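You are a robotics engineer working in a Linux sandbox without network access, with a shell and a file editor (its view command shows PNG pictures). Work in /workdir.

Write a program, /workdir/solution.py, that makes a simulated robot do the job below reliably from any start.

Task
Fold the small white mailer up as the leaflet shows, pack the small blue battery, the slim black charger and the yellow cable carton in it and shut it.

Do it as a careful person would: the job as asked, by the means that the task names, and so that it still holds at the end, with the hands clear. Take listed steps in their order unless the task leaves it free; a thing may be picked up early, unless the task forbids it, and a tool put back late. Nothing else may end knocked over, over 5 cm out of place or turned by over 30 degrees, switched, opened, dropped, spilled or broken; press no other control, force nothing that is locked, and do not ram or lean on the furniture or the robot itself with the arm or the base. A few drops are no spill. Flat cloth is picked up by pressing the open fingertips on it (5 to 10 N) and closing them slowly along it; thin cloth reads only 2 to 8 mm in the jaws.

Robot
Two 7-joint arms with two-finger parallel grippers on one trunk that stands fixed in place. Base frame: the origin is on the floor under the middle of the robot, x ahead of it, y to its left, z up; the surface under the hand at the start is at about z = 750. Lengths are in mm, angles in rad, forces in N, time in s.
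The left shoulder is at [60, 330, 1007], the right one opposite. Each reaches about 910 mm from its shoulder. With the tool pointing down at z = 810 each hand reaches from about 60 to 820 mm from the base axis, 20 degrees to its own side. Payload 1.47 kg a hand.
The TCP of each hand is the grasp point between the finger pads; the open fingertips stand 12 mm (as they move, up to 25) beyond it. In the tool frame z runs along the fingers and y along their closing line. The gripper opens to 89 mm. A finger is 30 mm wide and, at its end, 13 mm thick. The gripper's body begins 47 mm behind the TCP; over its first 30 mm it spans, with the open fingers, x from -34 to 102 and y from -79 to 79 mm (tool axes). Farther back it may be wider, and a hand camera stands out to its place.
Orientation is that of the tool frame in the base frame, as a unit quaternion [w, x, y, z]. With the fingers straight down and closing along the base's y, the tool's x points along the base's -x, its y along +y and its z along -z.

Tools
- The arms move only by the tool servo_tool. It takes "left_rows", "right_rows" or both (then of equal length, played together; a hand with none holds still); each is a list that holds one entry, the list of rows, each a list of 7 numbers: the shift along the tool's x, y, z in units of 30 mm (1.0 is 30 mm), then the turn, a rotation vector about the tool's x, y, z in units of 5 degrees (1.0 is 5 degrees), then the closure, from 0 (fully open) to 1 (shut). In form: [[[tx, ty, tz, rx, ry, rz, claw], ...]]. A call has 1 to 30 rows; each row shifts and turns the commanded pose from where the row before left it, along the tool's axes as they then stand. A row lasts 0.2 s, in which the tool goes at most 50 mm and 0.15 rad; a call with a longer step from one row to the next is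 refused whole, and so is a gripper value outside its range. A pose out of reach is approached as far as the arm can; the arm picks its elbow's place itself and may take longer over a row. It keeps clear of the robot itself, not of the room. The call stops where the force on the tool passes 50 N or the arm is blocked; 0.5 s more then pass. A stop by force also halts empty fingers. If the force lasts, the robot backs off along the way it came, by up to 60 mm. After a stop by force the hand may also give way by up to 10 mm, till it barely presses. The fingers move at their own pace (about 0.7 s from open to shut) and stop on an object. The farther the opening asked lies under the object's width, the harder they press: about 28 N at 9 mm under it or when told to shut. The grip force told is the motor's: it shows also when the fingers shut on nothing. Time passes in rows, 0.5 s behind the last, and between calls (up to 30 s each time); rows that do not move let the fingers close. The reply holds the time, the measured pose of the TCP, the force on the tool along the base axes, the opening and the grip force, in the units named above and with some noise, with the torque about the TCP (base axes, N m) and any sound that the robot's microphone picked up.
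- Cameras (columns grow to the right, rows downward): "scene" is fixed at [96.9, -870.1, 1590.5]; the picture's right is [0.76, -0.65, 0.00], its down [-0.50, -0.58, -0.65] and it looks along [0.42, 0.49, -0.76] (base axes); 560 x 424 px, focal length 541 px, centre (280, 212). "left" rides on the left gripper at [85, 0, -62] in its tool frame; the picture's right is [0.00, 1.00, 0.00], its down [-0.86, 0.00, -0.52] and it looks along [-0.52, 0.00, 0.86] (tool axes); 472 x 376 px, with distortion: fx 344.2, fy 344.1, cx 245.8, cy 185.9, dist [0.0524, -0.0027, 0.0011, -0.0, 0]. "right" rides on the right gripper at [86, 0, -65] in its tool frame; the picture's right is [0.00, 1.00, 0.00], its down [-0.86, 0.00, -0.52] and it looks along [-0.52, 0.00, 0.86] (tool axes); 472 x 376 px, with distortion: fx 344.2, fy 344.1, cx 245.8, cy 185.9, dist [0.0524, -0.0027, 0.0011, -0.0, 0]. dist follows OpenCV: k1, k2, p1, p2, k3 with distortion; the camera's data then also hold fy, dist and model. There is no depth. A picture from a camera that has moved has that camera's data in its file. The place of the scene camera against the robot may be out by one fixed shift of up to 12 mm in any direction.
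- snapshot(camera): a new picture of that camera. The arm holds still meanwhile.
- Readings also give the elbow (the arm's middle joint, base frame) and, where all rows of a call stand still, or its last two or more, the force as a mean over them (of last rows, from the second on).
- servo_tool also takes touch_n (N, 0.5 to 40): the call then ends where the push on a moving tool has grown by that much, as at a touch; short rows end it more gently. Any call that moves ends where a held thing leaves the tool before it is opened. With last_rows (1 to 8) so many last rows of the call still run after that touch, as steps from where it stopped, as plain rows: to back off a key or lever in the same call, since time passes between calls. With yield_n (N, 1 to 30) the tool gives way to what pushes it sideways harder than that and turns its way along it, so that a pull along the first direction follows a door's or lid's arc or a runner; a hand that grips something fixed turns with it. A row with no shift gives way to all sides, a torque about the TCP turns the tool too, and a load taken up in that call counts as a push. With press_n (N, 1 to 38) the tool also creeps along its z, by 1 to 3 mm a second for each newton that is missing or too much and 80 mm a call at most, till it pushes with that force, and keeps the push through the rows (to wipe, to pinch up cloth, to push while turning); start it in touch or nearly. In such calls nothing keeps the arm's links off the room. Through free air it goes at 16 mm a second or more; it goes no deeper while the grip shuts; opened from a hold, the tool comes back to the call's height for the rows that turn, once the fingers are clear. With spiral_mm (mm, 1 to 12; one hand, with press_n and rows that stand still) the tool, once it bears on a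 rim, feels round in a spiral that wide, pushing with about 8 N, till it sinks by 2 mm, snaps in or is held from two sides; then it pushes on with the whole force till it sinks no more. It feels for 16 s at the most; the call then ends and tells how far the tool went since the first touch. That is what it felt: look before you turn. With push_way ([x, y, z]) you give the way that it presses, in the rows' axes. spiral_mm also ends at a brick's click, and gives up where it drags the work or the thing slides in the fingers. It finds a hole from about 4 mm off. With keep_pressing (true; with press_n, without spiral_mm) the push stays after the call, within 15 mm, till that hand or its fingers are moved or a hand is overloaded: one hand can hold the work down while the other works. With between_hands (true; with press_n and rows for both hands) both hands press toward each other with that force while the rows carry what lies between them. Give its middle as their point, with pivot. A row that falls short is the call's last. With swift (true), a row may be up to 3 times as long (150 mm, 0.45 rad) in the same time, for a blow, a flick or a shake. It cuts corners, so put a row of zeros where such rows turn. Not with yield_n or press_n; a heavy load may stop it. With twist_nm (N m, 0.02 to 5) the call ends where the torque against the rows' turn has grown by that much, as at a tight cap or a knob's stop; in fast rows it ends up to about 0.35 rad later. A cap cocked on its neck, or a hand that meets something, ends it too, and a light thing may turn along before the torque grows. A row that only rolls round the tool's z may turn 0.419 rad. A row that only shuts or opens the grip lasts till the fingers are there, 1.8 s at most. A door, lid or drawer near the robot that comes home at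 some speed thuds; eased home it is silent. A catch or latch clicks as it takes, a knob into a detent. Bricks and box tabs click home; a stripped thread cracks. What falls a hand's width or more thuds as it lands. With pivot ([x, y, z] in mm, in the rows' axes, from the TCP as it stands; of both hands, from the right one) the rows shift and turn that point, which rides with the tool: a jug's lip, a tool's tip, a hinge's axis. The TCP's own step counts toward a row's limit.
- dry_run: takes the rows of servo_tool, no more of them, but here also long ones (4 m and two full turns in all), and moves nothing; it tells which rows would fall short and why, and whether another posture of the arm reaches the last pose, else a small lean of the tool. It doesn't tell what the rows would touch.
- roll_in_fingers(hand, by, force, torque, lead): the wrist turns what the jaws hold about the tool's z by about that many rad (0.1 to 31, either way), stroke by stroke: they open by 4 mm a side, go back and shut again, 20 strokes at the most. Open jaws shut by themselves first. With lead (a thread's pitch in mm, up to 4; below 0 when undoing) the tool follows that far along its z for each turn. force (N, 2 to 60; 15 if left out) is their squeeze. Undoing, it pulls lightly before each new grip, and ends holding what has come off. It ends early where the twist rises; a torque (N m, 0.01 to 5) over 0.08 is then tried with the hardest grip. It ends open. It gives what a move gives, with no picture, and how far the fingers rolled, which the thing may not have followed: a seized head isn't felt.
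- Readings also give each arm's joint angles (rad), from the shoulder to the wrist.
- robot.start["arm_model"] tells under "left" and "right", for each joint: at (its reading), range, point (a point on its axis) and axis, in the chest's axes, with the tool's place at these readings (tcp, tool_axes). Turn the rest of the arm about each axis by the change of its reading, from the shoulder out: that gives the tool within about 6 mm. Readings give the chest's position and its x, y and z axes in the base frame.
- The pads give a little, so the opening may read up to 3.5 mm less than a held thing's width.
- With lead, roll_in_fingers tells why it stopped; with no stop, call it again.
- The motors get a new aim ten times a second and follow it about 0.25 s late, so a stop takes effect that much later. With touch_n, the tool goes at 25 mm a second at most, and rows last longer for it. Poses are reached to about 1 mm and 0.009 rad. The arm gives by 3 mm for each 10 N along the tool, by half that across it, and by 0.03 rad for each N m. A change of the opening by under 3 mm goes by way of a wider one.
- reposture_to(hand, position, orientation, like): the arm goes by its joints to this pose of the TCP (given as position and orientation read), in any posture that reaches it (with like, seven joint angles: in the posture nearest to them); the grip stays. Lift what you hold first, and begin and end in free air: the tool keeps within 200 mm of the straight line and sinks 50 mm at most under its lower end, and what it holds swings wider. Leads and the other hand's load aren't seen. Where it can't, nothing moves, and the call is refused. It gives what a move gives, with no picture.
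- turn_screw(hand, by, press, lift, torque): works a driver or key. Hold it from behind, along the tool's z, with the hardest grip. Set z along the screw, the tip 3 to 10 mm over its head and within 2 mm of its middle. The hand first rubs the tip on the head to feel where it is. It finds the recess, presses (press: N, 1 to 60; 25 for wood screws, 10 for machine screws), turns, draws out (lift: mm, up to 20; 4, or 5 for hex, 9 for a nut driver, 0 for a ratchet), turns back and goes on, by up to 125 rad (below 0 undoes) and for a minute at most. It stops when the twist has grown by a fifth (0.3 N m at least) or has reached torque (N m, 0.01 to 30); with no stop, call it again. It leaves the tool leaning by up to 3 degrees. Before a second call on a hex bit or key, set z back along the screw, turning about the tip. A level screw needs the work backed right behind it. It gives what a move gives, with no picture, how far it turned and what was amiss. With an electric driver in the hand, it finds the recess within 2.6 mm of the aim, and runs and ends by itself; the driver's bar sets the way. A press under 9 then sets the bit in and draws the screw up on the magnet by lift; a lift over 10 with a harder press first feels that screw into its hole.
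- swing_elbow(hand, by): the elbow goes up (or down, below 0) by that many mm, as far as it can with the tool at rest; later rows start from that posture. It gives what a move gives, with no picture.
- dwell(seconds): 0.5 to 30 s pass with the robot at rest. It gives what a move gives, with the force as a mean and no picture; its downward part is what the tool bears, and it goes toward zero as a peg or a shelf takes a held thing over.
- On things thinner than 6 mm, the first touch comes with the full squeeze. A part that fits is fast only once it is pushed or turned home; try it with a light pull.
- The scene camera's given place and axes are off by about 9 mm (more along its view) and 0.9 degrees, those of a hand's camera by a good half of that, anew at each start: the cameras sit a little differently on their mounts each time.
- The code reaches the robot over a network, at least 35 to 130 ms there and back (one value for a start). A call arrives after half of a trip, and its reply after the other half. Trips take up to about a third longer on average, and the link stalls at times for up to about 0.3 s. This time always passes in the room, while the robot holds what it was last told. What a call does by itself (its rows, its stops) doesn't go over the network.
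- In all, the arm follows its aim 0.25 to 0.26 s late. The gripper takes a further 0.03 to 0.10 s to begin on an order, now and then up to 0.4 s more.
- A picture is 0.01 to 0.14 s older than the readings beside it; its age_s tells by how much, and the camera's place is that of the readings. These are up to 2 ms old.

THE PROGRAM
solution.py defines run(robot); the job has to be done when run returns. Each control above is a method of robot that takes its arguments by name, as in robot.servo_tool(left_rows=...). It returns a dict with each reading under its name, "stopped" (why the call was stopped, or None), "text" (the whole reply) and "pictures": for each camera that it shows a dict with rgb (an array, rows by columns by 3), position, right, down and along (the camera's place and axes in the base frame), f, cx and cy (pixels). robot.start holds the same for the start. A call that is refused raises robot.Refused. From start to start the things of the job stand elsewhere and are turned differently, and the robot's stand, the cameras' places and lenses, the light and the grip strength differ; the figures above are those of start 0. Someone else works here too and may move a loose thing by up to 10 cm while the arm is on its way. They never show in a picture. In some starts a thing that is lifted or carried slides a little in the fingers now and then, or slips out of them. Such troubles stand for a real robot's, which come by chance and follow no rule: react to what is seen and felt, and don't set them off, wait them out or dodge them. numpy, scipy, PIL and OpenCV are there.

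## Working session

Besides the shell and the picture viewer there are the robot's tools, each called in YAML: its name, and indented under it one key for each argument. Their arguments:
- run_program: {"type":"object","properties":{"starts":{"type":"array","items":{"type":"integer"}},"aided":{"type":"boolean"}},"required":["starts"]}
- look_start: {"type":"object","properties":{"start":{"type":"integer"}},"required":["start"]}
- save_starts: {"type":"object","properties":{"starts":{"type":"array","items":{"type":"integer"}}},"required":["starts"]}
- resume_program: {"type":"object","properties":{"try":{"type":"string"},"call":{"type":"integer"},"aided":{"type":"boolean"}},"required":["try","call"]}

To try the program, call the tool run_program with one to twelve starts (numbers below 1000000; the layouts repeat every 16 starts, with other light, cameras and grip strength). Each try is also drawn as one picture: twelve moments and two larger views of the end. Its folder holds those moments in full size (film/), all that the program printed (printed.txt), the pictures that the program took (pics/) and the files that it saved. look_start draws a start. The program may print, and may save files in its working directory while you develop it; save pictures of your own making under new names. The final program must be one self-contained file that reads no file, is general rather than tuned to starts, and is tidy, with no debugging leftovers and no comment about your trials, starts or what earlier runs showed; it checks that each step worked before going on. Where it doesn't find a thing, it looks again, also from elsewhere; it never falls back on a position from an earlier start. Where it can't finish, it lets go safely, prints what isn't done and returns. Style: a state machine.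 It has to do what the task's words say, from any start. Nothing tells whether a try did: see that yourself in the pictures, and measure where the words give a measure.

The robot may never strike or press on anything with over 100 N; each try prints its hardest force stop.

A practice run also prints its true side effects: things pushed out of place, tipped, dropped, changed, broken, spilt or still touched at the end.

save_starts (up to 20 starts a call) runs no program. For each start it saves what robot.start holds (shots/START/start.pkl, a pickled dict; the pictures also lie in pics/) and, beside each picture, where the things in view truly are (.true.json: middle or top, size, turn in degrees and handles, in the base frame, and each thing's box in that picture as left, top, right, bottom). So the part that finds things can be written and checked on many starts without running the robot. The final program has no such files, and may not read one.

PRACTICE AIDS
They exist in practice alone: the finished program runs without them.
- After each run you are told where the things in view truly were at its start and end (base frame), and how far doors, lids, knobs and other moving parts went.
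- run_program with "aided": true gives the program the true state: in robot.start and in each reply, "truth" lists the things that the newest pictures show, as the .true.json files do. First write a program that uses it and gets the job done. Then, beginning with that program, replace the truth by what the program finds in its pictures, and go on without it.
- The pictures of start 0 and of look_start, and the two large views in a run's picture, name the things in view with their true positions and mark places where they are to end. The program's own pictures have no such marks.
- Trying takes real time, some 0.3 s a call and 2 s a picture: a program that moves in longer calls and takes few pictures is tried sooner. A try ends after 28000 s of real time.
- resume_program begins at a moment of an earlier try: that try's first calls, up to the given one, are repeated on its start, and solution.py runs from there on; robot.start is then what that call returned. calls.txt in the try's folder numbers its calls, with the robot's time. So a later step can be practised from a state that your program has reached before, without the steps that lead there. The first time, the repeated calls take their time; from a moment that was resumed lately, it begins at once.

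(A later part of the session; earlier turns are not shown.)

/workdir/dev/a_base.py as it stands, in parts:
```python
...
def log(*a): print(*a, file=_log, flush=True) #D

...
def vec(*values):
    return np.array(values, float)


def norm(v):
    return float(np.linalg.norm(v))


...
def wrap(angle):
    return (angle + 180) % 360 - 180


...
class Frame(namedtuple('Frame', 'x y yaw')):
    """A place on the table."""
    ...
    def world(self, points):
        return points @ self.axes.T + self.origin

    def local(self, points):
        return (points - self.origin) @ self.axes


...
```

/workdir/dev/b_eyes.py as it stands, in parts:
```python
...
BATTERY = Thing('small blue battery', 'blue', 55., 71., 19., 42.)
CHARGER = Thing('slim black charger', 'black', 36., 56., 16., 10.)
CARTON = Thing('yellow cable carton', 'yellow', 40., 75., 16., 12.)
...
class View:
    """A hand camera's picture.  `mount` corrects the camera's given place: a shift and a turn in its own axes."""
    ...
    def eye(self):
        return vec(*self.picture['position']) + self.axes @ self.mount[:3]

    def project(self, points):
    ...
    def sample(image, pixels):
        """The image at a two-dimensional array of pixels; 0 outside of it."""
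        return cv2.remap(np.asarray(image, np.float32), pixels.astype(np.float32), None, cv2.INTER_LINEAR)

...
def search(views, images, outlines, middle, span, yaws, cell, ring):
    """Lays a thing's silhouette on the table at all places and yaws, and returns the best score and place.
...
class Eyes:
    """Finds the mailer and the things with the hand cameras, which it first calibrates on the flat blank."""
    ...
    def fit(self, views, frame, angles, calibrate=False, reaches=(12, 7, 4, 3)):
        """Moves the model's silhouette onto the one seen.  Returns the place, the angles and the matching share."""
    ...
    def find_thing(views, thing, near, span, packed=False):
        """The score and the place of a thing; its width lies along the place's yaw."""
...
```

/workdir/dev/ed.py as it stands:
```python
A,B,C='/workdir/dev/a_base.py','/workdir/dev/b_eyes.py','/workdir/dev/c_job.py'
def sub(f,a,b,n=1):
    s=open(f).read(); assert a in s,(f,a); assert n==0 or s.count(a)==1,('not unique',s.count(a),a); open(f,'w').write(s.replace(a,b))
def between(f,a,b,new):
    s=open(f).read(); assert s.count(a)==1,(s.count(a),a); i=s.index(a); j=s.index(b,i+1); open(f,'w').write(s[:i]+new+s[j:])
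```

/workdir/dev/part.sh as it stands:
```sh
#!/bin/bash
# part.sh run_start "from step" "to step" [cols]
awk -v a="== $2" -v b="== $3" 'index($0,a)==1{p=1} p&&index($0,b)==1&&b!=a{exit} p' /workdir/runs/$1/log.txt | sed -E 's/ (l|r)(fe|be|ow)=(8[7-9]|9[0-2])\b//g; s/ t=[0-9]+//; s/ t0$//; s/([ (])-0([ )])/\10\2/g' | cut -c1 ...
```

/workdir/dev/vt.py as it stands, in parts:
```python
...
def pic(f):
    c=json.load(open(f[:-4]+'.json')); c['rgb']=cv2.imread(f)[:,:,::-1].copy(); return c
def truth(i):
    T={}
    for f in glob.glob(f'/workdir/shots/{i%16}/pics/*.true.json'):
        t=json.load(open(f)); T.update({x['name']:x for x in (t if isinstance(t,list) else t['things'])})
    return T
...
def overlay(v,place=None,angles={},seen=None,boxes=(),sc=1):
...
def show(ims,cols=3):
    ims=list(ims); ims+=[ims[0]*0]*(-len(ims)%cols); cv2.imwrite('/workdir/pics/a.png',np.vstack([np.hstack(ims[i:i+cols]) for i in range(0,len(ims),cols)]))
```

```bash
cd /workdir && python3 - <<'E'
import re,glob
for f in sorted(glob.glob('runs/065_*/log.txt')):
    side=None;n={}
    for l in open(f):
        m=re.match(r'== fold the (left|right) side',l)
        if m: side=m.group(1)[0]; n[side]=n.get(side,0)+1
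        elif l.startswith('=='): side=None
        if side and n[side]==1 and (re.search(r'\] (over|low|squeezed|press) ',l) or 'click' in l):
            if 'click' in l: print('      ',l.strip()[:60]); continue
            h=re.search(' '+side+r'(\([^)]*\)F\([^)]*\)\S*)',l).group(1)
            print(f[9:-8],side,l.split()[1],h,*re.findall(side+r'(?:iw|wt|ow)=\S+',l),re.search(r'M\(.*',l).group(0))
E
```

```text
start0 l over (-66 -11 43)F(-1 0 3)w48.7 liw=31 low=90 lwt=88 M(1 -0 1) y-0 t0
start0 l low (-68 -11 9)F(-1 -0 2)w41.1 liw=62 low=90 lwt=90 M(1 -0 1) y-0 t0
start0 l squeezed (-85 -12 10)F(1 1 -3)w9.3 liw=110 low=90 lwt=70 M(0 -1 2) y1 t0
       ODD 152 ['heard: click']
start0 l press (-83 -8 67)F(-0 -1 3) liw=99 low=90 lwt=80 M(1 -1 1) y-0 t0
start0 l press (-83 -8 66)F(1 -4 10) liw=96 low=90 lwt=83 M(1 -1 1) y-0 t0
start0 l press (-82 -8 66)F(0 -6 17) liw=90 low=90 lwt=89 M(1 -1 1) y-0 t0
start0 r over (66 -13 44)F(2 -1 3)w48.2 riw=23 row=91 rwt=90 M(1 0 1) y1 t0
start0 r low (70 -13 11)F(3 -2 6)w42.1 riw=59 row=91 rwt=91 M(1 0 1) y1 t0
start0 r squeezed (85 -13 11)F(1 -1 -4)w9.5 riw=108 row=90 rwt=72 M(-0 -1 2) y1 t0
start0 r press (83 -8 67)F(-0 1 1) riw=103 row=90 rwt=76 M(1 -2 1) y1 t0
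       ODD 185 ['heard: click']
start0 r press (83 -8 66)F(-0 -5 9) riw=95 row=90 rwt=84 M(1 -2 1) y1 t0
start0 r press (83 -8 65)F(-1 -6 14) riw=89 row=90 rwt=91 M(1 -2 1) y1 t0
start1 l over (-67 -13 42)F(-1 0 2)w48.2 liw=18 low=90 lwt=97 M(-1 -0 1) y0 t0
start1 l low (-70 -13 8)F(-2 -1 -1)w41.7 liw=52 low=89 lwt=97 M(-0 -0 2) y0 t0
start1 l squeezed (-86 -12 10)F(-2 -2 -7)w9.6 liw=120 low=90 lwt=60 M(-0 1 7) y0 t4
start1 l press (-84 -8 67)F(0 -0 1) liw=65 low=52 lwt=54 M(-1 -0 1) y0 t0
start1 l press (-83 -8 66)F(0 -0 8) liw=65 low=53 lwt=53 M(-1 -0 1) y0 t0
start1 l press (-83 -8 66)F(-2 -5 16) liw=69 low=53 lwt=50 M(-1 -0 1) y0 t0
       TROUBLE the tab did not click
start14 l over (-65 -12 42)F(0 0 2)w47.4 liw=24 low=90 lwt=93 M(1 0 1) y0 t0
start14 l low (-70 -11 10)F(-0 -1 4)w40.7 liw=55 low=90 lwt=95 M(1 0 1) y0 t0
start14 l squeezed (-85 -12 10)F(2 0 -2)w9.3 liw=108 low=90 lwt=72 M(-0 0 2) y0 t0
       ODD 150 ['heard: click']
start14 l press (-85 -8 67)F(-0 1 2) liw=99 low=90 lwt=80 M(1 0 1) y0 t0
start14 l press (-84 -8 66)F(-2 -3 11) liw=96 low=90 lwt=83 M(1 0 1) y0 t0
start14 r over (67 -11 43)F(-0 1 2)w48.4 riw=21 row=90 rwt=95 M(-2 -1 1) y0 t0
start14 r low (71 -11 9)F(-0 -1 2)w40.9 riw=57 row=90 rwt=96 M(-2 -1 1) y0 t0
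start14 r squeezed (85 -12 10)F(-4 -0 -3)w9.3 riw=109 row=90 rwt=71 M(-0 -2 2) y0 t0
start14 r press (85 -9 67)F(1 -1 6) riw=109 row=90 rwt=70 M(-1 -2 1) y0 t0
start14 r press (84 -9 67)F(2 -7 13) riw=109 row=90 rwt=70 M(-1 -2 1) y0 t0
       TROUBLE the tab did not click
start7 l over (-66 -12 43)F(-4 -2 4)w49.3 liw=19 low=91 lwt=95 M(-2 -0 1) y0 t0
start7 l low (-71 -11 12)F(0 -2 2)w44.0 liw=49 low=90 lwt=98 M(-1 -0 2) y0 t0
start7 l squeezed (-86 -12 10)F(-3 1 -1)w9.2 liw=108 low=90 lwt=72 M(-0 -0 2) y0 t0
       ODD 148 ['heard: click']
start7 l press (-84 -7 67)F(0 -0 1) liw=98 low=90 lwt=81 M(-1 -0 2) y0 t0
start7 l press (-84 -7 66)F(-0 -2 10) liw=91 low=90 lwt=88 M(-1 -0 2) y0 t0
start7 l press (-83 -7 65)F(-1 -5 16) liw=85 low=90 lwt=94 M(-1 -0 2) y0 t0
start7 r over (66 -12 42)F(-1 0 1)w48.1 riw=19 row=90 rwt=97 M(-1 -1 1) y1 t0
start7 r low (71 -11 9)F(0 0 4)w41.5 riw=54 row=89 rwt=98 M(-1 -1 1) y1 t0
start7 r squeezed (85 -12 9)F(-2 -1 -4)w9.1 riw=109 row=90 rwt=71 M(0 0 2) y1 t0
       ODD 179 ['heard: click']
start7 r press (84 -7 67)F(0 -0 3) riw=98 row=90 rwt=82 M(0 -1 1) y-0 t0
start7 r press (84 -7 66)F(-1 -2 9) riw=94 row=90 rwt=86 M(0 -1 1) y-0 t0
start7 r press (83 -7 65)F(3 -5 16) riw=85 row=90 rwt=94 M(0 -1 1) y-0 t0
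start8 l over (-67 -12 42)F(-0 1 1)w48.5 liw=20 low=90 lwt=96 M(1 -1 2) y0 t0
start8 l low (-70 -12 10)F(-1 0 3)w41.0 liw=53 low=90 lwt=97 M(1 -1 1) y0 t0
start8 l squeezed (-85 -12 10)F(-1 1 -3)w9.4 liw=108 low=90 lwt=72 M(1 -1 2) y0 t0
       ODD 150 ['heard: click']
start8 l press (-84 -8 67)F(1 1 4) liw=99 low=90 lwt=80 M(1 -1 1) y0 t0
start8 l press (-83 -8 66)F(-1 -3 12) liw=90 low=90 lwt=89 M(1 -1 1) y0 t0
start8 r over (66 -12 42)F(-1 1 2)w48.2 riw=19 row=90 rwt=96 M(-1 -1 1) y0 t0
start8 r low (70 -12 9)F(1 1 3)w41.8 riw=54 row=90 rwt=97 M(-1 -1 1) y0 t0
start8 r squeezed (85 -12 10)F(-1 0 -3)w8.9 riw=109 row=90 rwt=71 M(0 -2 2) y0 t0
       ODD 180 ['heard: click']
start8 r press (84 -8 67)F(-1 -0 3) riw=99 row=90 rwt=80 M(0 -2 1) y0 t0
start8 r press (84 -8 66)F(2 -2 7) riw=98 row=90 rwt=82 M(0 -2 1) y0 t0
start8 r press (84 -8 65)F(4 -5 16) riw=88 row=90 rwt=92 M(0 -2 1) y0 t0
start9 l over (-66 -12 43)F(-1 1 2)w48.5 liw=18 low=91 lwt=96 M(0 -1 1) y-0 t0
start9 l low (-71 -12 9)F(-0 0 3)w41.6 liw=55 low=90 lwt=97 M(0 -1 1) y-0 t0
start9 l squeezed (-85 -13 10)F(1 0 -4)w9.4 liw=109 low=90 lwt=71 M(0 -1 2) y-0 t0
start9 l press (-85 -7 67)F(-0 -0 1) liw=99 low=90 lwt=80 M(0 -1 1) y-0 t0
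       ODD 153 ['heard: click']
start9 l press (-84 -8 66)F(-1 -2 7) liw=97 low=90 lwt=83 M(0 -1 1) y-0 t0
start9 l press (-84 -7 65)F(-1 -5 15) liw=87 low=90 lwt=92 M(0 -1 1) y-0 t0
start9 r over (66 -12 42)F(-0 -0 3)w48.4 riw=20 row=90 rwt=96 M(-2 0 1) y0 t0
start9 r low (70 -12 9)F(0 0 4)w41.2 riw=55 row=90 rwt=97 M(-2 0 1) y0 t0
start9 r squeezed (84 -13 9)F(-4 0 -3)w9.6 riw=110 row=90 rwt=70 M(-1 -1 2) y0 t0
start9 r press (85 -8 67)F(1 0 1) riw=102 row=90 rwt=77 M(-2 -1 1) y0 t0
       ODD 184 ['heard: click']
start9 r press (84 -8 66)F(-0 -2 7) riw=99 row=90 rwt=81 M(-2 -1 1) y0 t0
start9 r press (84 -8 66)F(3 -5 14) riw=95 row=90 rwt=84 M(-2 -1 1) y0 t0
```

```bash
cd /workdir && ls runs/065_start14/ | head -50 | tr '\n' ' '; cat dev/vt.py | head -40
```

```text
calls.txt film film.png log.txt look_011.pkl look_017.pkl look_037.pkl look_058.pkl look_064.pkl look_084.pkl look_091.pkl look_112.pkl look_119.pkl look_134.pkl look_135.pkl look_160.pkl look_167.pkl look_168.pkl look_191.pkl look_198.pkl look_199.pkl look_221.pkl look_228.pkl look_229.pkl pics printed.txt solution.py survey_008.pkl """offline vision tests"""
import sys,os,glob,json,time,types; os.makedirs('/tmp/mock',exist_ok=True); os.chdir('/tmp/mock')
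exec(open('/workdir/dev/a_base.py').read()+open('/workdir/dev/b_eyes.py').read())
def pic(f):
    c=json.load(open(f[:-4]+'.json')); c['rgb']=cv2.imread(f)[:,:,::-1].copy(); return c
def truth(i):
    T={}
    for f in glob.glob(f'/workdir/shots/{i%16}/pics/*.true.json'):
        t=json.load(open(f)); T.update({x['name']:x for x in (t if isinstance(t,list) else t['things'])})
    return T
def V(e,f):
    h='left' if 'left' in os.path.basename(f) else 'right'; return View(h,pic(f),e.mount[h])
def overlay(v,place=None,angles={},seen=None,boxes=(),sc=1):
    im=cv2.resize(np.ascontiguousarray(v.picture['rgb'][:,:,::-1]),None,fx=sc,fy=sc,interpolation=cv2.INTER_CUBIC); P=lambda p:np.round(((v.project(p)+.5)*sc-.5)*8).astype('i4')
    if place:
        for o,n in folded(angles).values(): cv2.polylines(im,[P(place.world(o+n*1.4))],True,(0,0,255),1,shift=3)
    for t,pl in boxes:
        cv2.polylines(im,[P(pl.world(np.array([(x*t.width/2,y*t.length/2,t.height) for x,y in((-1,-1),(1,-1),(1,1),(-1,1))])))],True,(255,0,255),1,shift=3)
    if seen:
        for q in seen[2]: cv2.circle(im,tuple(np.round((q+.5)*sc-.5).astype(int)),1,(0,255,0),-1)
    return im
def show(ims,cols=3):
    ims=list(ims); ims+=[ims[0]*0]*(-len(ims)%cols); cv2.imwrite('/workdir/pics/a.png',np.vstack([np.hstack(ims[i:i+cols]) for i in range(0,len(ims),cols)]))
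```

```bash
cd /workdir && cat >> dev/vt.py <<'E'
import pickle
def load(f):
    d=pickle.load(open(f if f[0]=='/' else '/workdir/runs/'+f,'rb')); d['views']=[View(*p) for p in d['pictures']]; t=d['truth'].get('small white mailer')
    if t: d['true']=Frame(*t['centre'][:2],t['yaw'])
    nm=lambda n:n[19:].replace(' wall top',' top').replace(' wall','').replace('lid wing','wing').replace('tuck ','')
    d['ta']={nm(n):x['now'] for n,x in d['truth'].items() if 'now' in x and 'mailer' in n}
    return d
E
cat > /tmp/v1.py <<'E'
exec(open('/workdir/dev/vt.py').read())
ims=[]
for k in (11,17,37,58,64,84,91,112,134,160,167,168):
    d=load(f'065_start14/look_{k:03d}.pkl'); v=d['views'][0]; e=Eyes(None); e.mount[v.hand]=v.mount
    pl,an,sh=e.fit([v],Frame(*d['frame']),d['angles']); im=overlay(v,pl,an,e.last['seen'][0]); cv2.putText(im,f'{k} {sh:.2f} n={e.last["seen"][0][3]}',(5,20),0,.6,(255,255,0),2); ims.append(im)
show(ims[:9],3)
E
python3 /tmp/v1.py
```

```text
(no output)
```

View /workdir/pics/a.png

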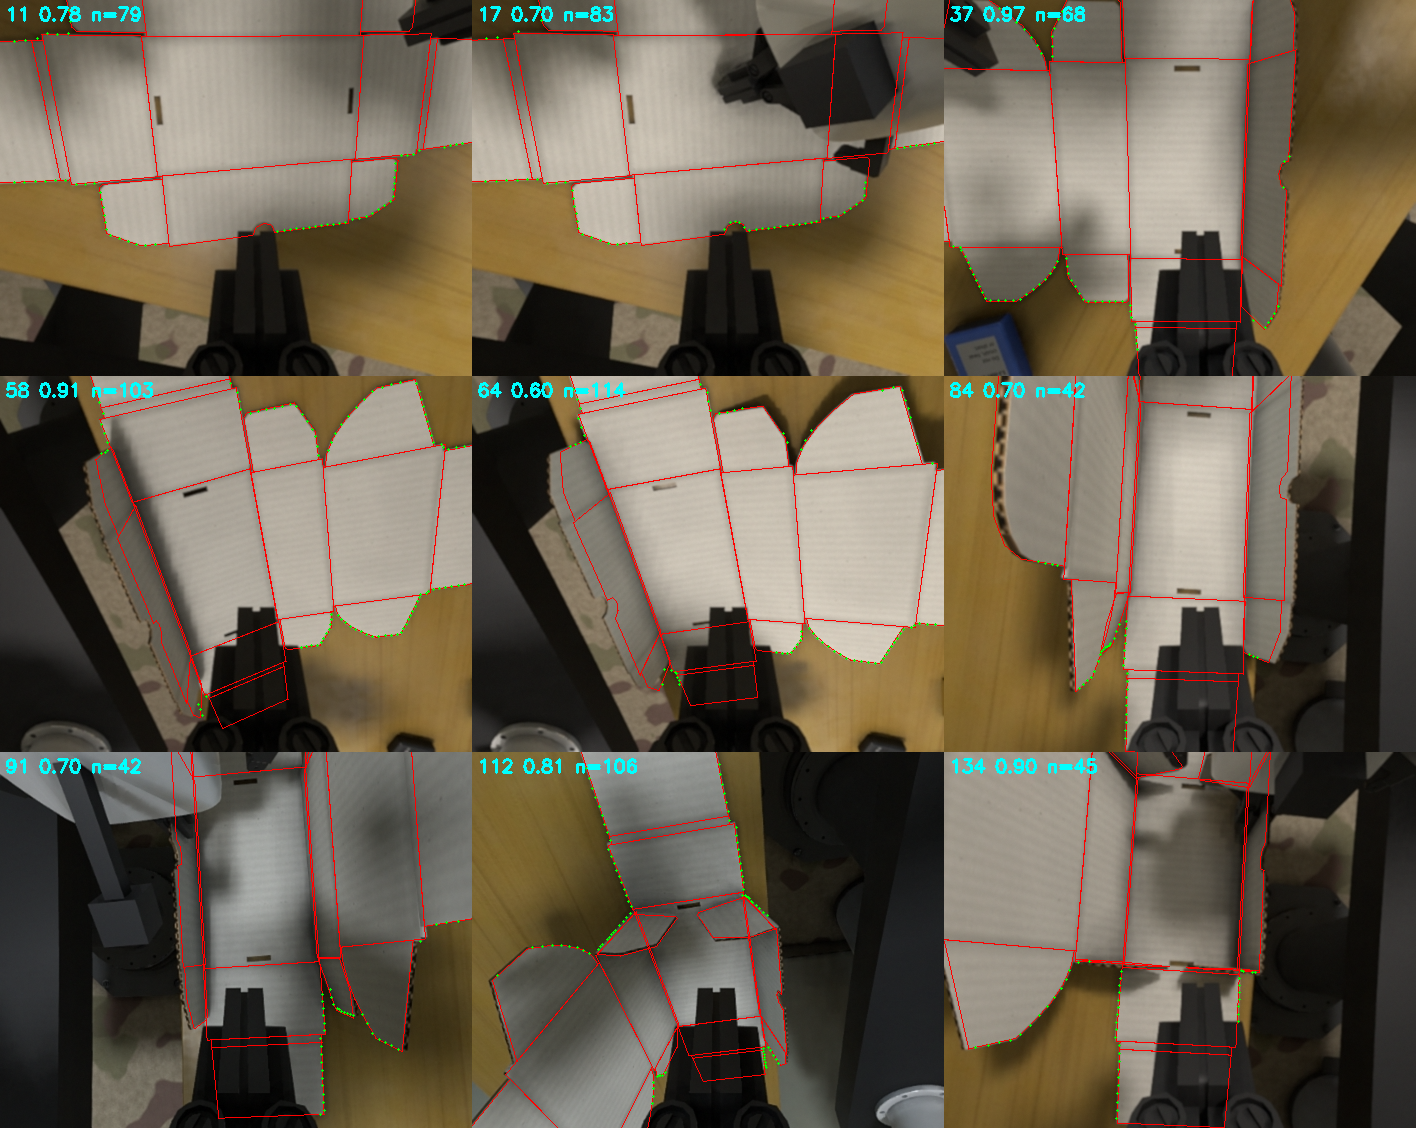

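```bash
cd /workdir && cat > /tmp/v2.py <<'E'
exec(open('/workdir/dev/vt.py').read())
ims=[]
for f in ('065_start14/look_011.pkl','065_start8/'+sorted(os.path.basename(x) for x in glob.glob('/workdir/runs/065_start8/look_*'))[0],'065_start8/survey_008.pkl'):
    d=load(f); e=Eyes(None)
    for v in d['views'][-2:]:
        e.mount[v.hand]=v.mount
        pl,an,sh=e.fit([v],Frame(*d['frame']),d['angles'])
        for u0 in ((82,-82) if 'look' in f else (215,-215)):
            u,w=np.meshgrid(u0+np.sign(u0)*np.arange(-15,15,.125),np.arange(-20,20,.125))
            P=pl.world(np.stack([u,w,0*u+2.8],-1)); im=v.sample(v.picture['rgb'][:,:,::-1],v.project(P)).astype('u1')
            for k in range(-15,15,5): cv2.line(im,((k+15)*8,0),((k+15)*8,12),(0,0,255),1)
            cv2.putText(im,'%d eye %s'%(u0,np.round(pl.local(v.eye)).astype(int)),(3,310),0,.45,(255,0,0),1); ims.append(im)
show(ims,4)
E
python3 /tmp/v2.py
```

```text
(no output)
```

View /workdir/pics/a.png

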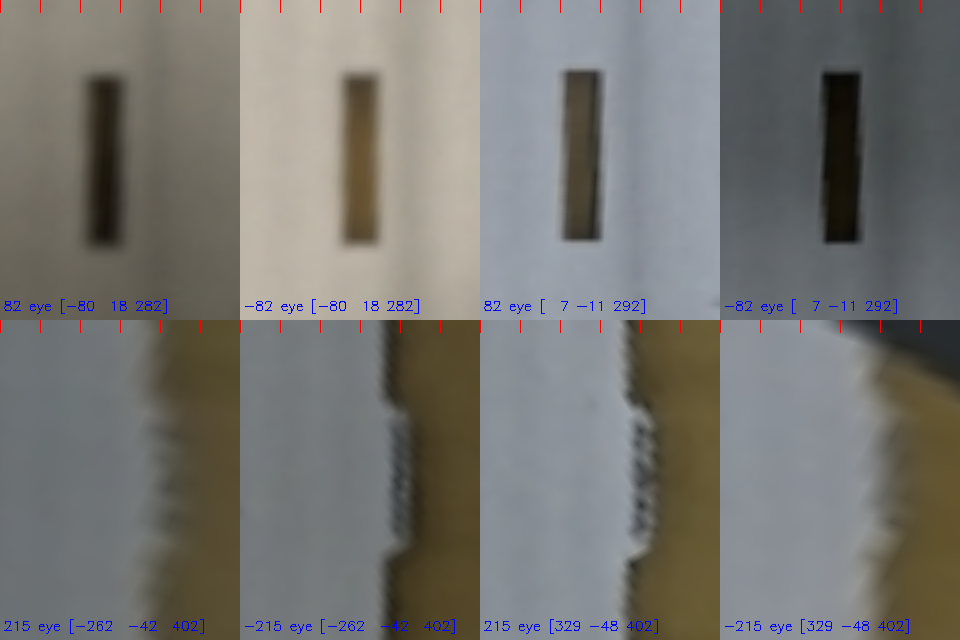

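```bash
cd /workdir
cat > dev/ve.py <<'E'
"""ve.py glob : errors of look fits"""
import sys; exec(open('/workdir/dev/vt.py').read())
from multiprocessing import Pool
def kind(d):
    a=d['angles']; v=d['views'][0]; eye=Frame(*d['frame']).local(v.eye)
    k='flat' if not a.get('front') else 'front' if not a.get('back') else 'tip' if a.get('tipped') else 'lid19' if a['back']<40 else 'walls' if not a.get('left outer') else 'side1' if not a.get('right outer') else 'box' if not a.get('left wing') else 'wing' if not a.get('flap') else 'flap' if a.get('lid',0)<80 else 'shut'
    return k+('' if k in('flat','front','tip','lid19') else '/front' if eye[1]<-90 else '/out' if abs(eye[0])>130 else '/top')
def one(f):
    d=load(f); e=Eyes(None); v=d['views'][0]; e.mount[v.hand]=v.mount; fr=Frame(*d['frame'])
    if 'true' not in d or norm(fr.origin-d['true'].origin)>12: return None
    pl,an,sh=e.fit([v],fr,d['angles']); t=d['true']
    return kind(d),f[14:],sh,*t.local(pl.origin)[:2],wrap(pl.yaw-t.yaw),len(e.last['miss']) if sh else 0
if __name__=='__main__':
    cv2.setNumThreads(1); R=[r for r in Pool(2).map(one,sorted(glob.glob('/workdir/runs/'+sys.argv[1]+'/look_*.pkl'))) if r]
    for k in sorted({r[0] for r in R}):
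        r=[x for x in R if x[0]==k]; a=np.array([x[2:] for x in r]); w=max(r,key=lambda x:np.hypot(x[3],x[4])+abs(x[5])); l=min(r,key=lambda x:x[2])
        print(f'{k:12}{len(r):3} share {a[:,0].mean():.2f} min {l[2]:.2f} {l[1][:-4]} n{a[:,4].mean():.0f} mean',a[:,1:4].mean(0).round(1),'rms',np.sqrt((a[:,1:4]**2).mean(0)).round(1),'worst',w[1][:-4],np.round(w[3:6],1))
E
OMP_NUM_THREADS=1 OPENBLAS_NUM_THREADS=1 python3 dev/ve.py '065*' | sed 's/_start/s/g; s/look_//g'; grep -h "^edge" runs/065*/log.txt | cut -c1-20 | tr '\n' ' '; grep -h saw runs/065_start{0,7}/log.txt | cut -c1-100
```

```text
box/top      32 share 0.78 min 0.46 065s8/253 n49 mean [ 0.3 -1.2  0.5] rms [1.2 1.7 0.8] worst 065s8/253 [ 1.7 -3.6  1.8]
flap/top      2 share 0.00 min 0.00 065s0/329 n0 mean [-0.5 -0.9 -0. ] rms [0.8 3.2 0.6] worst 065s0/329 [ 0.2 -4.   0.6]
flat         12 share 0.73 min 0.57 065s7/019 n71 mean [ 0.1 -0.8  0.2] rms [1.7 1.2 0.4] worst 065s14/011 [ 1.7 -2.1 -0.3]
front         6 share 0.86 min 0.66 065s7/041 n54 mean [0.1 0.2 0.2] rms [0.4 1.5 0.3] worst 065s7/041 [-0.1  2.8  0.5]
lid19         6 share 0.66 min 0.60 065s14/064 n78 mean [ 0.1 -0.2  0.2] rms [0.9 0.6 0.4] worst 065s14/064 [2.  0.1 0.5]
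shut/top      1 share 0.68 min 0.68 065s7/317 n41 mean [1.  2.8 0.4] rms [1.  2.8 0.4] worst 065s7/317 [1.  2.8 0.4]
side1/out     7 share 0.60 min 0.50 065s14/191 n35 mean [ 0.1 -0.8 -0.3] rms [1.1 1.2 0.8] worst 065s7/158 [-1.7 -2.2 -0.6]
side1/top    14 share 0.67 min 0.34 065s14/198 n34 mean [-0.3  0.2 -0.2] rms [1.2 3.1 0.6] worst 065s14/229 [-0.2 -8.1 -0.3]
tip           6 share 0.85 min 0.71 065s7/063 n88 mean [ 0.7 -3.3  0.3] rms [1.  3.3 0.5] worst 065s9/070 [-0.2 -4.3 -0.3]
walls/out     7 share 0.79 min 0.73 065s0/114 n85 mean [-0.5 -1.3  0.2] rms [1.  1.6 0.4] worst 065s0/114 [-1.  -3.2  0.4]
walls/top    34 share 0.64 min 0.00 065s0/086 n34 mean [ 0.8  1.4 -0.1] rms [2.1 2.1 0.8] worst 065s1/168 [-0.1  5.7 -0.8]
wing/top     20 share 0.41 min 0.00 065s0/300 n24 mean [ 0.5 -0.5 -0.1] rms [1.9 2.2 1.5] worst 065s9/288 [4.7 0.  2.9]
edge 280.0 {'left':  edge 380.0 {'left':  edge 280.0 {'left':  edge 212.74387820906 edge 332.0 {'left':  edge 382.0 {'left':     [196] saw small blue battery 0.59 [662.0, 162.0, 32.0] err -2 0 0
   [196] saw slim black charger 0.84 [604.0, -227.0, 70.0] err 0 1 -0
   [196] saw yellow cable carton 0.78 [687.0, -320.0, 62.0] err 1 -0 2
   [199] saw slim black charger 0.59 [604.0, -227.0, 70.0] err 0 1 -0
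   [209] saw slim black charger 0.81 [622.0, -188.0, 70.0] err -0 3 -0
   [220] saw slim black charger 0.63 [344.0, 19.0, 90.0] err -0 1 0
   [224] saw yellow cable carton 0.20 [713.0, -324.0, 135.0] err 27 -4 76
   [234] saw yellow cable carton 0.49 [644.0, -246.0, 56.0] err 0 2 -4
   [245] saw yellow cable carton 0.91 [346.0, -82.0, 90.0] err -0 1 -1
   [250] saw small blue battery 0.63 [663.0, 164.0, 30.0] err -1 2 -1
   [261] saw small blue battery 0.95 [345.0, -31.0, 90.0] err -1 1 1
   [191] saw small blue battery 0.87 [525.0, 340.0, 60.0] err -0 -2 0
   [191] saw slim black charger 0.82 [623.0, -92.0, 52.0] err 2 0 2
   [191] saw yellow cable carton 0.88 [523.0, -170.0, 10.0] err 3 -1 -2
   [195] saw slim black charger 0.37 [625.0, -95.0, 42.0] err 4 -3 -9
   [203] saw slim black charger 0.81 [600.0, -54.0, 48.0] err 1 1 -4
   [214] saw slim black charger 0.89 [344.0, 140.0, 90.0] err 0 2 -1
   [217] saw yellow cable carton 0.20 [545.0, -185.0, 98.0] err 25 -16 84
   [225] saw yellow cable carton 0.06 [551.0, -145.0, 142.0] err 22 -17 -50
   [236] saw yellow cable carton 0.88 [349.0, 37.0, 93.0] err 1 -1 2
   [241] saw small blue battery 0.75 [524.0, 342.0, 60.0] err -1 0 0
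   [252] saw small blue battery 0.96 [345.0, 87.0, 92.0] err -2 -1 0
```

```bash
cd /workdir && cat > /tmp/v3.py <<'E'
exec(open('/workdir/dev/vt.py').read())
ims=[]; TH={t.name:t for t in (BATTERY,CHARGER,CARTON)}
for f in sorted(glob.glob('/workdir/runs/065*/closer_*.pkl')):
    d=load(f); v=d['views'][0]; t=TH[d['thing']]; T=d['truth'][t.name]; tr=Frame(*T['centre'][:2],T['yaw'])
    s,pl=Eyes.find_thing([v],t,Frame(*d['frame']),45); print(f[18:],t.colour,'%.2f'%s,np.round(vec(*pl)-vec(*tr))[:2],round(wrap(2*(pl.yaw-tr.yaw))/2))
    if s<.62: im=overlay(v,boxes=[(t,tr)]); cv2.putText(im,f[18:-4]+' %.2f'%s,(5,20),0,.6,(255,255,0),2); ims.append(im)
show(ims[:9],3)
E
python3 /tmp/v3.py
```

```text
start0/closer_199.pkl black 0.59 [0. 1.] 0
start0/closer_209.pkl black 0.81 [-0.  3.] 0
start0/closer_224.pkl yellow 0.20 [27. -4.] 76
start0/closer_234.pkl yellow 0.49 [0. 2.] -4
start0/closer_250.pkl blue 0.63 [-1.  2.] -1
start7/closer_195.pkl black 0.37 [ 4. -3.] -9
start7/closer_203.pkl black 0.81 [1. 1.] -4
start7/closer_217.pkl yellow 0.20 [ 25. -16.] 84
start7/closer_225.pkl yellow 0.06 [ 22. -17.] -50
start7/closer_241.pkl blue 0.75 [-1.  0.] 0
start8/closer_195.pkl black 0.47 [-2. -0.] 2
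start8/closer_203.pkl black -0.01 [-56.  58.] 28
start8/closer_217.pkl yellow 0.32 [ 1. -3.] -3
start8/closer_225.pkl yellow 0.58 [2. 0.] 0
start8/closer_239.pkl blue 0.87 [-1. -0.] 1
start9/closer_199.pkl black 0.47 [4. 4.] 10
start9/closer_207.pkl black 0.87 [1. 0.] 2
start9/closer_222.pkl yellow 0.19 [ 28. -19.] 84
start9/closer_232.pkl yellow 0.30 [ 4. -5.] -2
start9/closer_246.pkl blue 0.87 [ 0. -0.] 0
```

View /workdir/pics/a.png

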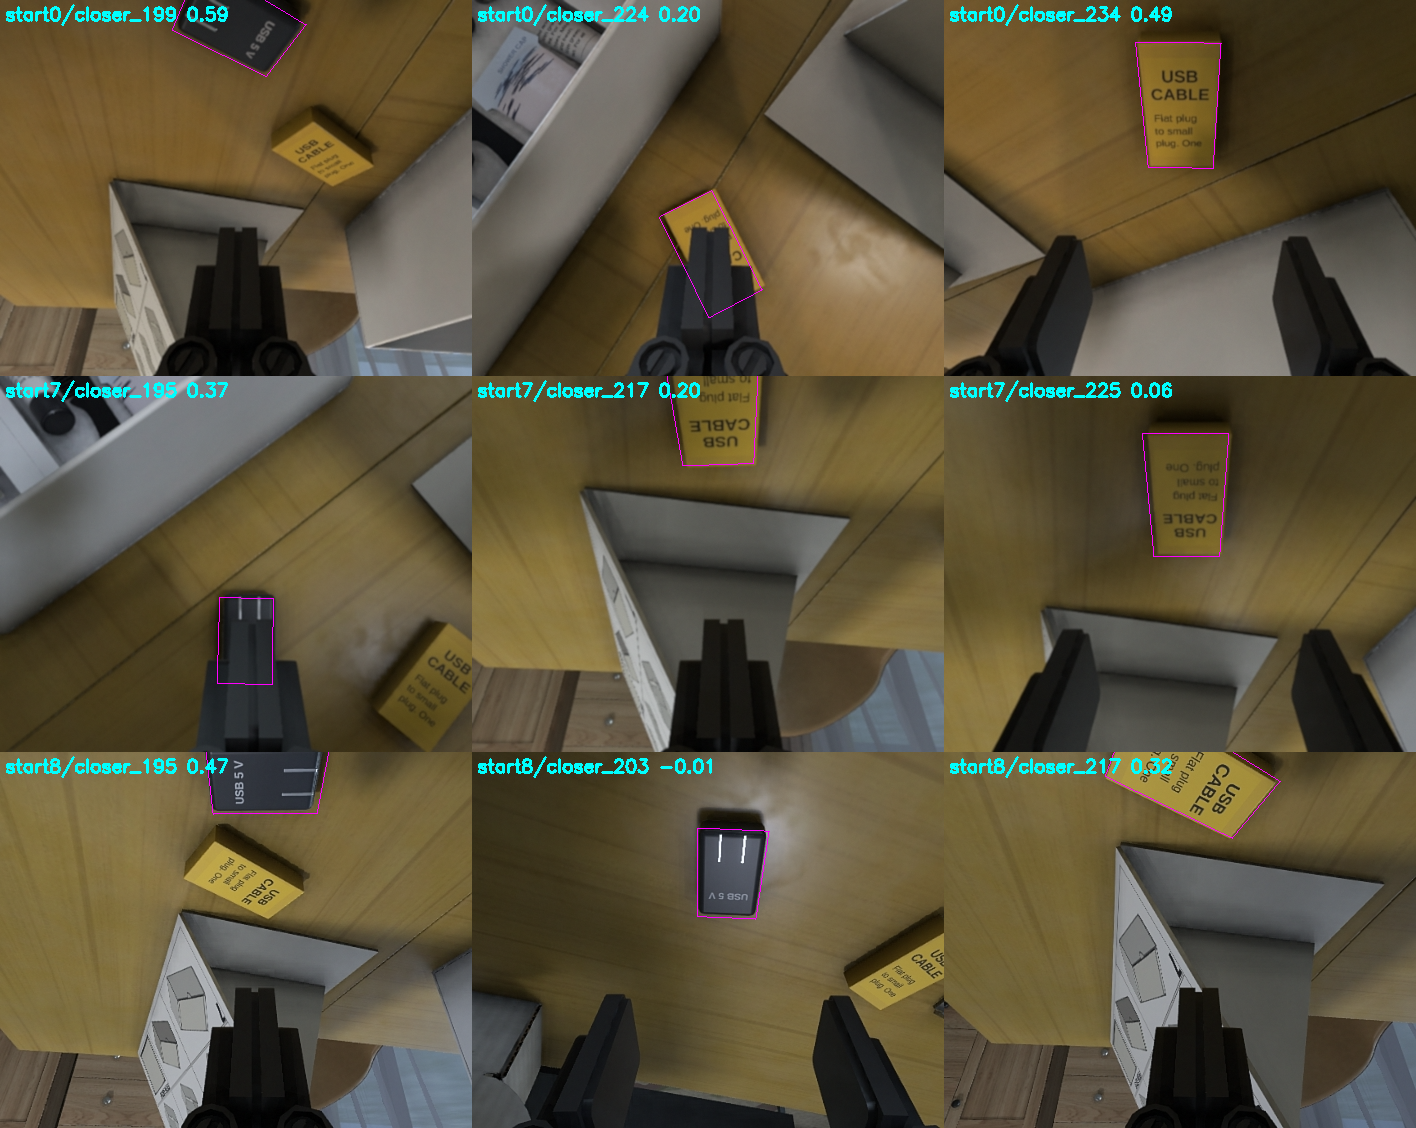

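```bash
cd /workdir && cat > /tmp/v4.py <<'E'
exec(open('/workdir/dev/vt.py').read())
def sets():
    for f in sorted(glob.glob('/workdir/runs/065*/closer_*.pkl')+glob.glob('/workdir/runs/065*/seek_*.pkl')):
        d=load(f)
        for v in d['views']: yield f[18:-4],v,d['truth']
    for i in range(16):
        for f in glob.glob(f'/workdir/shots/{i}/pics/*right.png'): yield f'shot{i}',View('right',pic(f),np.zeros(6)),truth(i)
t=CARTON; ims=[]
for n,v,T in sets():
    if t.name not in T: continue
    T=T[t.name]; tr=Frame(*T['centre'][:2],T['yaw'])
    if T['centre'][2]>759.5: continue
    x,y=np.meshgrid(np.arange(-45,45),np.arange(-60,60)); px=v.project(tr.world(np.stack([x,y,0*x+16],-1).astype(float)))
    ins=(abs(x)<16)&(abs(y)<33); ring=(abs(x)>33)|(abs(y)>50)
    p=v.sample(v.rgb,px)
    if (p[ins].min(1)<1).mean()>.05: continue
    ring&=(p[...,1]>20)&(p[...,2]/(p[...,1]+1)<.7); a=np.percentile(p[ins],70,axis=0); b=np.median(p[ring],0); dark=np.percentile(p[ins][:,1],4)/a[1]
    print(n,'dist %.0f'%norm(v.eye-tr.origin),a.round(),b.round(),'G %.2f R/G %.2f B/G %.2f text %.2f'%(a[1]/b[1],a[0]/a[1]/(b[0]/b[1]),a[2]/a[1]/(b[2]/b[1]),dark))
    ims.append(v.sample(v.picture['rgb'][:,:,::-1],px).astype('u1'))
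show([cv2.resize(i,None,fx=1.3,fy=1.3) for i in ims],12)
E
python3 /tmp/v4.py | cut -c1-110 | awk 'NR%2==1 || /7\/closer/'
```

```text
start0/closer_199 dist 279 [162. 126.  48.] [93. 72. 36.] G 1.76 R/G 0.99 B/G 0.75 text 0.72
start0/closer_224 dist 254 [119.  96.  50.] [108.  82.  42.] G 1.17 R/G 0.94 B/G 1.02 text 0.29
start0/seek_196 dist 509 [178. 138.  51.] [115.  88.  43.] G 1.56 R/G 0.99 B/G 0.77 text 0.75
start7/closer_195 dist 285 [97. 82. 36.] [66. 56. 34.] G 1.46 R/G 1.00 B/G 0.73 text 0.00
start7/closer_225 dist 202 [105.  89.  40.] [70. 60. 36.] G 1.48 R/G 1.01 B/G 0.74 text 0.71
start8/closer_195 dist 248 [187. 163.  74.] [121. 103.  63.] G 1.58 R/G 0.98 B/G 0.74 text 0.62
start8/seek_192 dist 454 [178. 156.  70.] [114.  98.  56.] G 1.60 R/G 0.98 B/G 0.77 text 0.67
start9/closer_232 dist 203 [119.  95.  36.] [104.  83.  45.] G 1.15 R/G 1.00 B/G 0.70 text 0.53
shot0 dist 553 [167. 131.  49.] [105.  80.  38.] G 1.63 R/G 0.98 B/G 0.80 text 0.55
shot2 dist 436 [183. 149.  56.] [115.  91.  42.] G 1.65 R/G 0.97 B/G 0.80 text 0.67
shot4 dist 412 [188. 150.  67.] [131. 101.  56.] G 1.48 R/G 0.97 B/G 0.81 text 0.29
shot6 dist 574 [174. 148.  61.] [108.  90.  47.] G 1.64 R/G 0.98 B/G 0.79 text 0.66
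shot8 dist 484 [187. 164.  74.] [119. 102.  60.] G 1.62 R/G 0.97 B/G 0.76 text 0.68
shot11 dist 651 [208. 180.  78.] [124. 105.  55.] G 1.72 R/G 0.98 B/G 0.83 text 0.75
shot13 dist 440 [126. 105.  42.] [94. 78. 42.] G 1.34 R/G 1.00 B/G 0.76 text 0.39
shot15 dist 418 [112.  91.  36.] [76. 61. 30.] G 1.50 R/G 0.98 B/G 0.81 text 0.70
```

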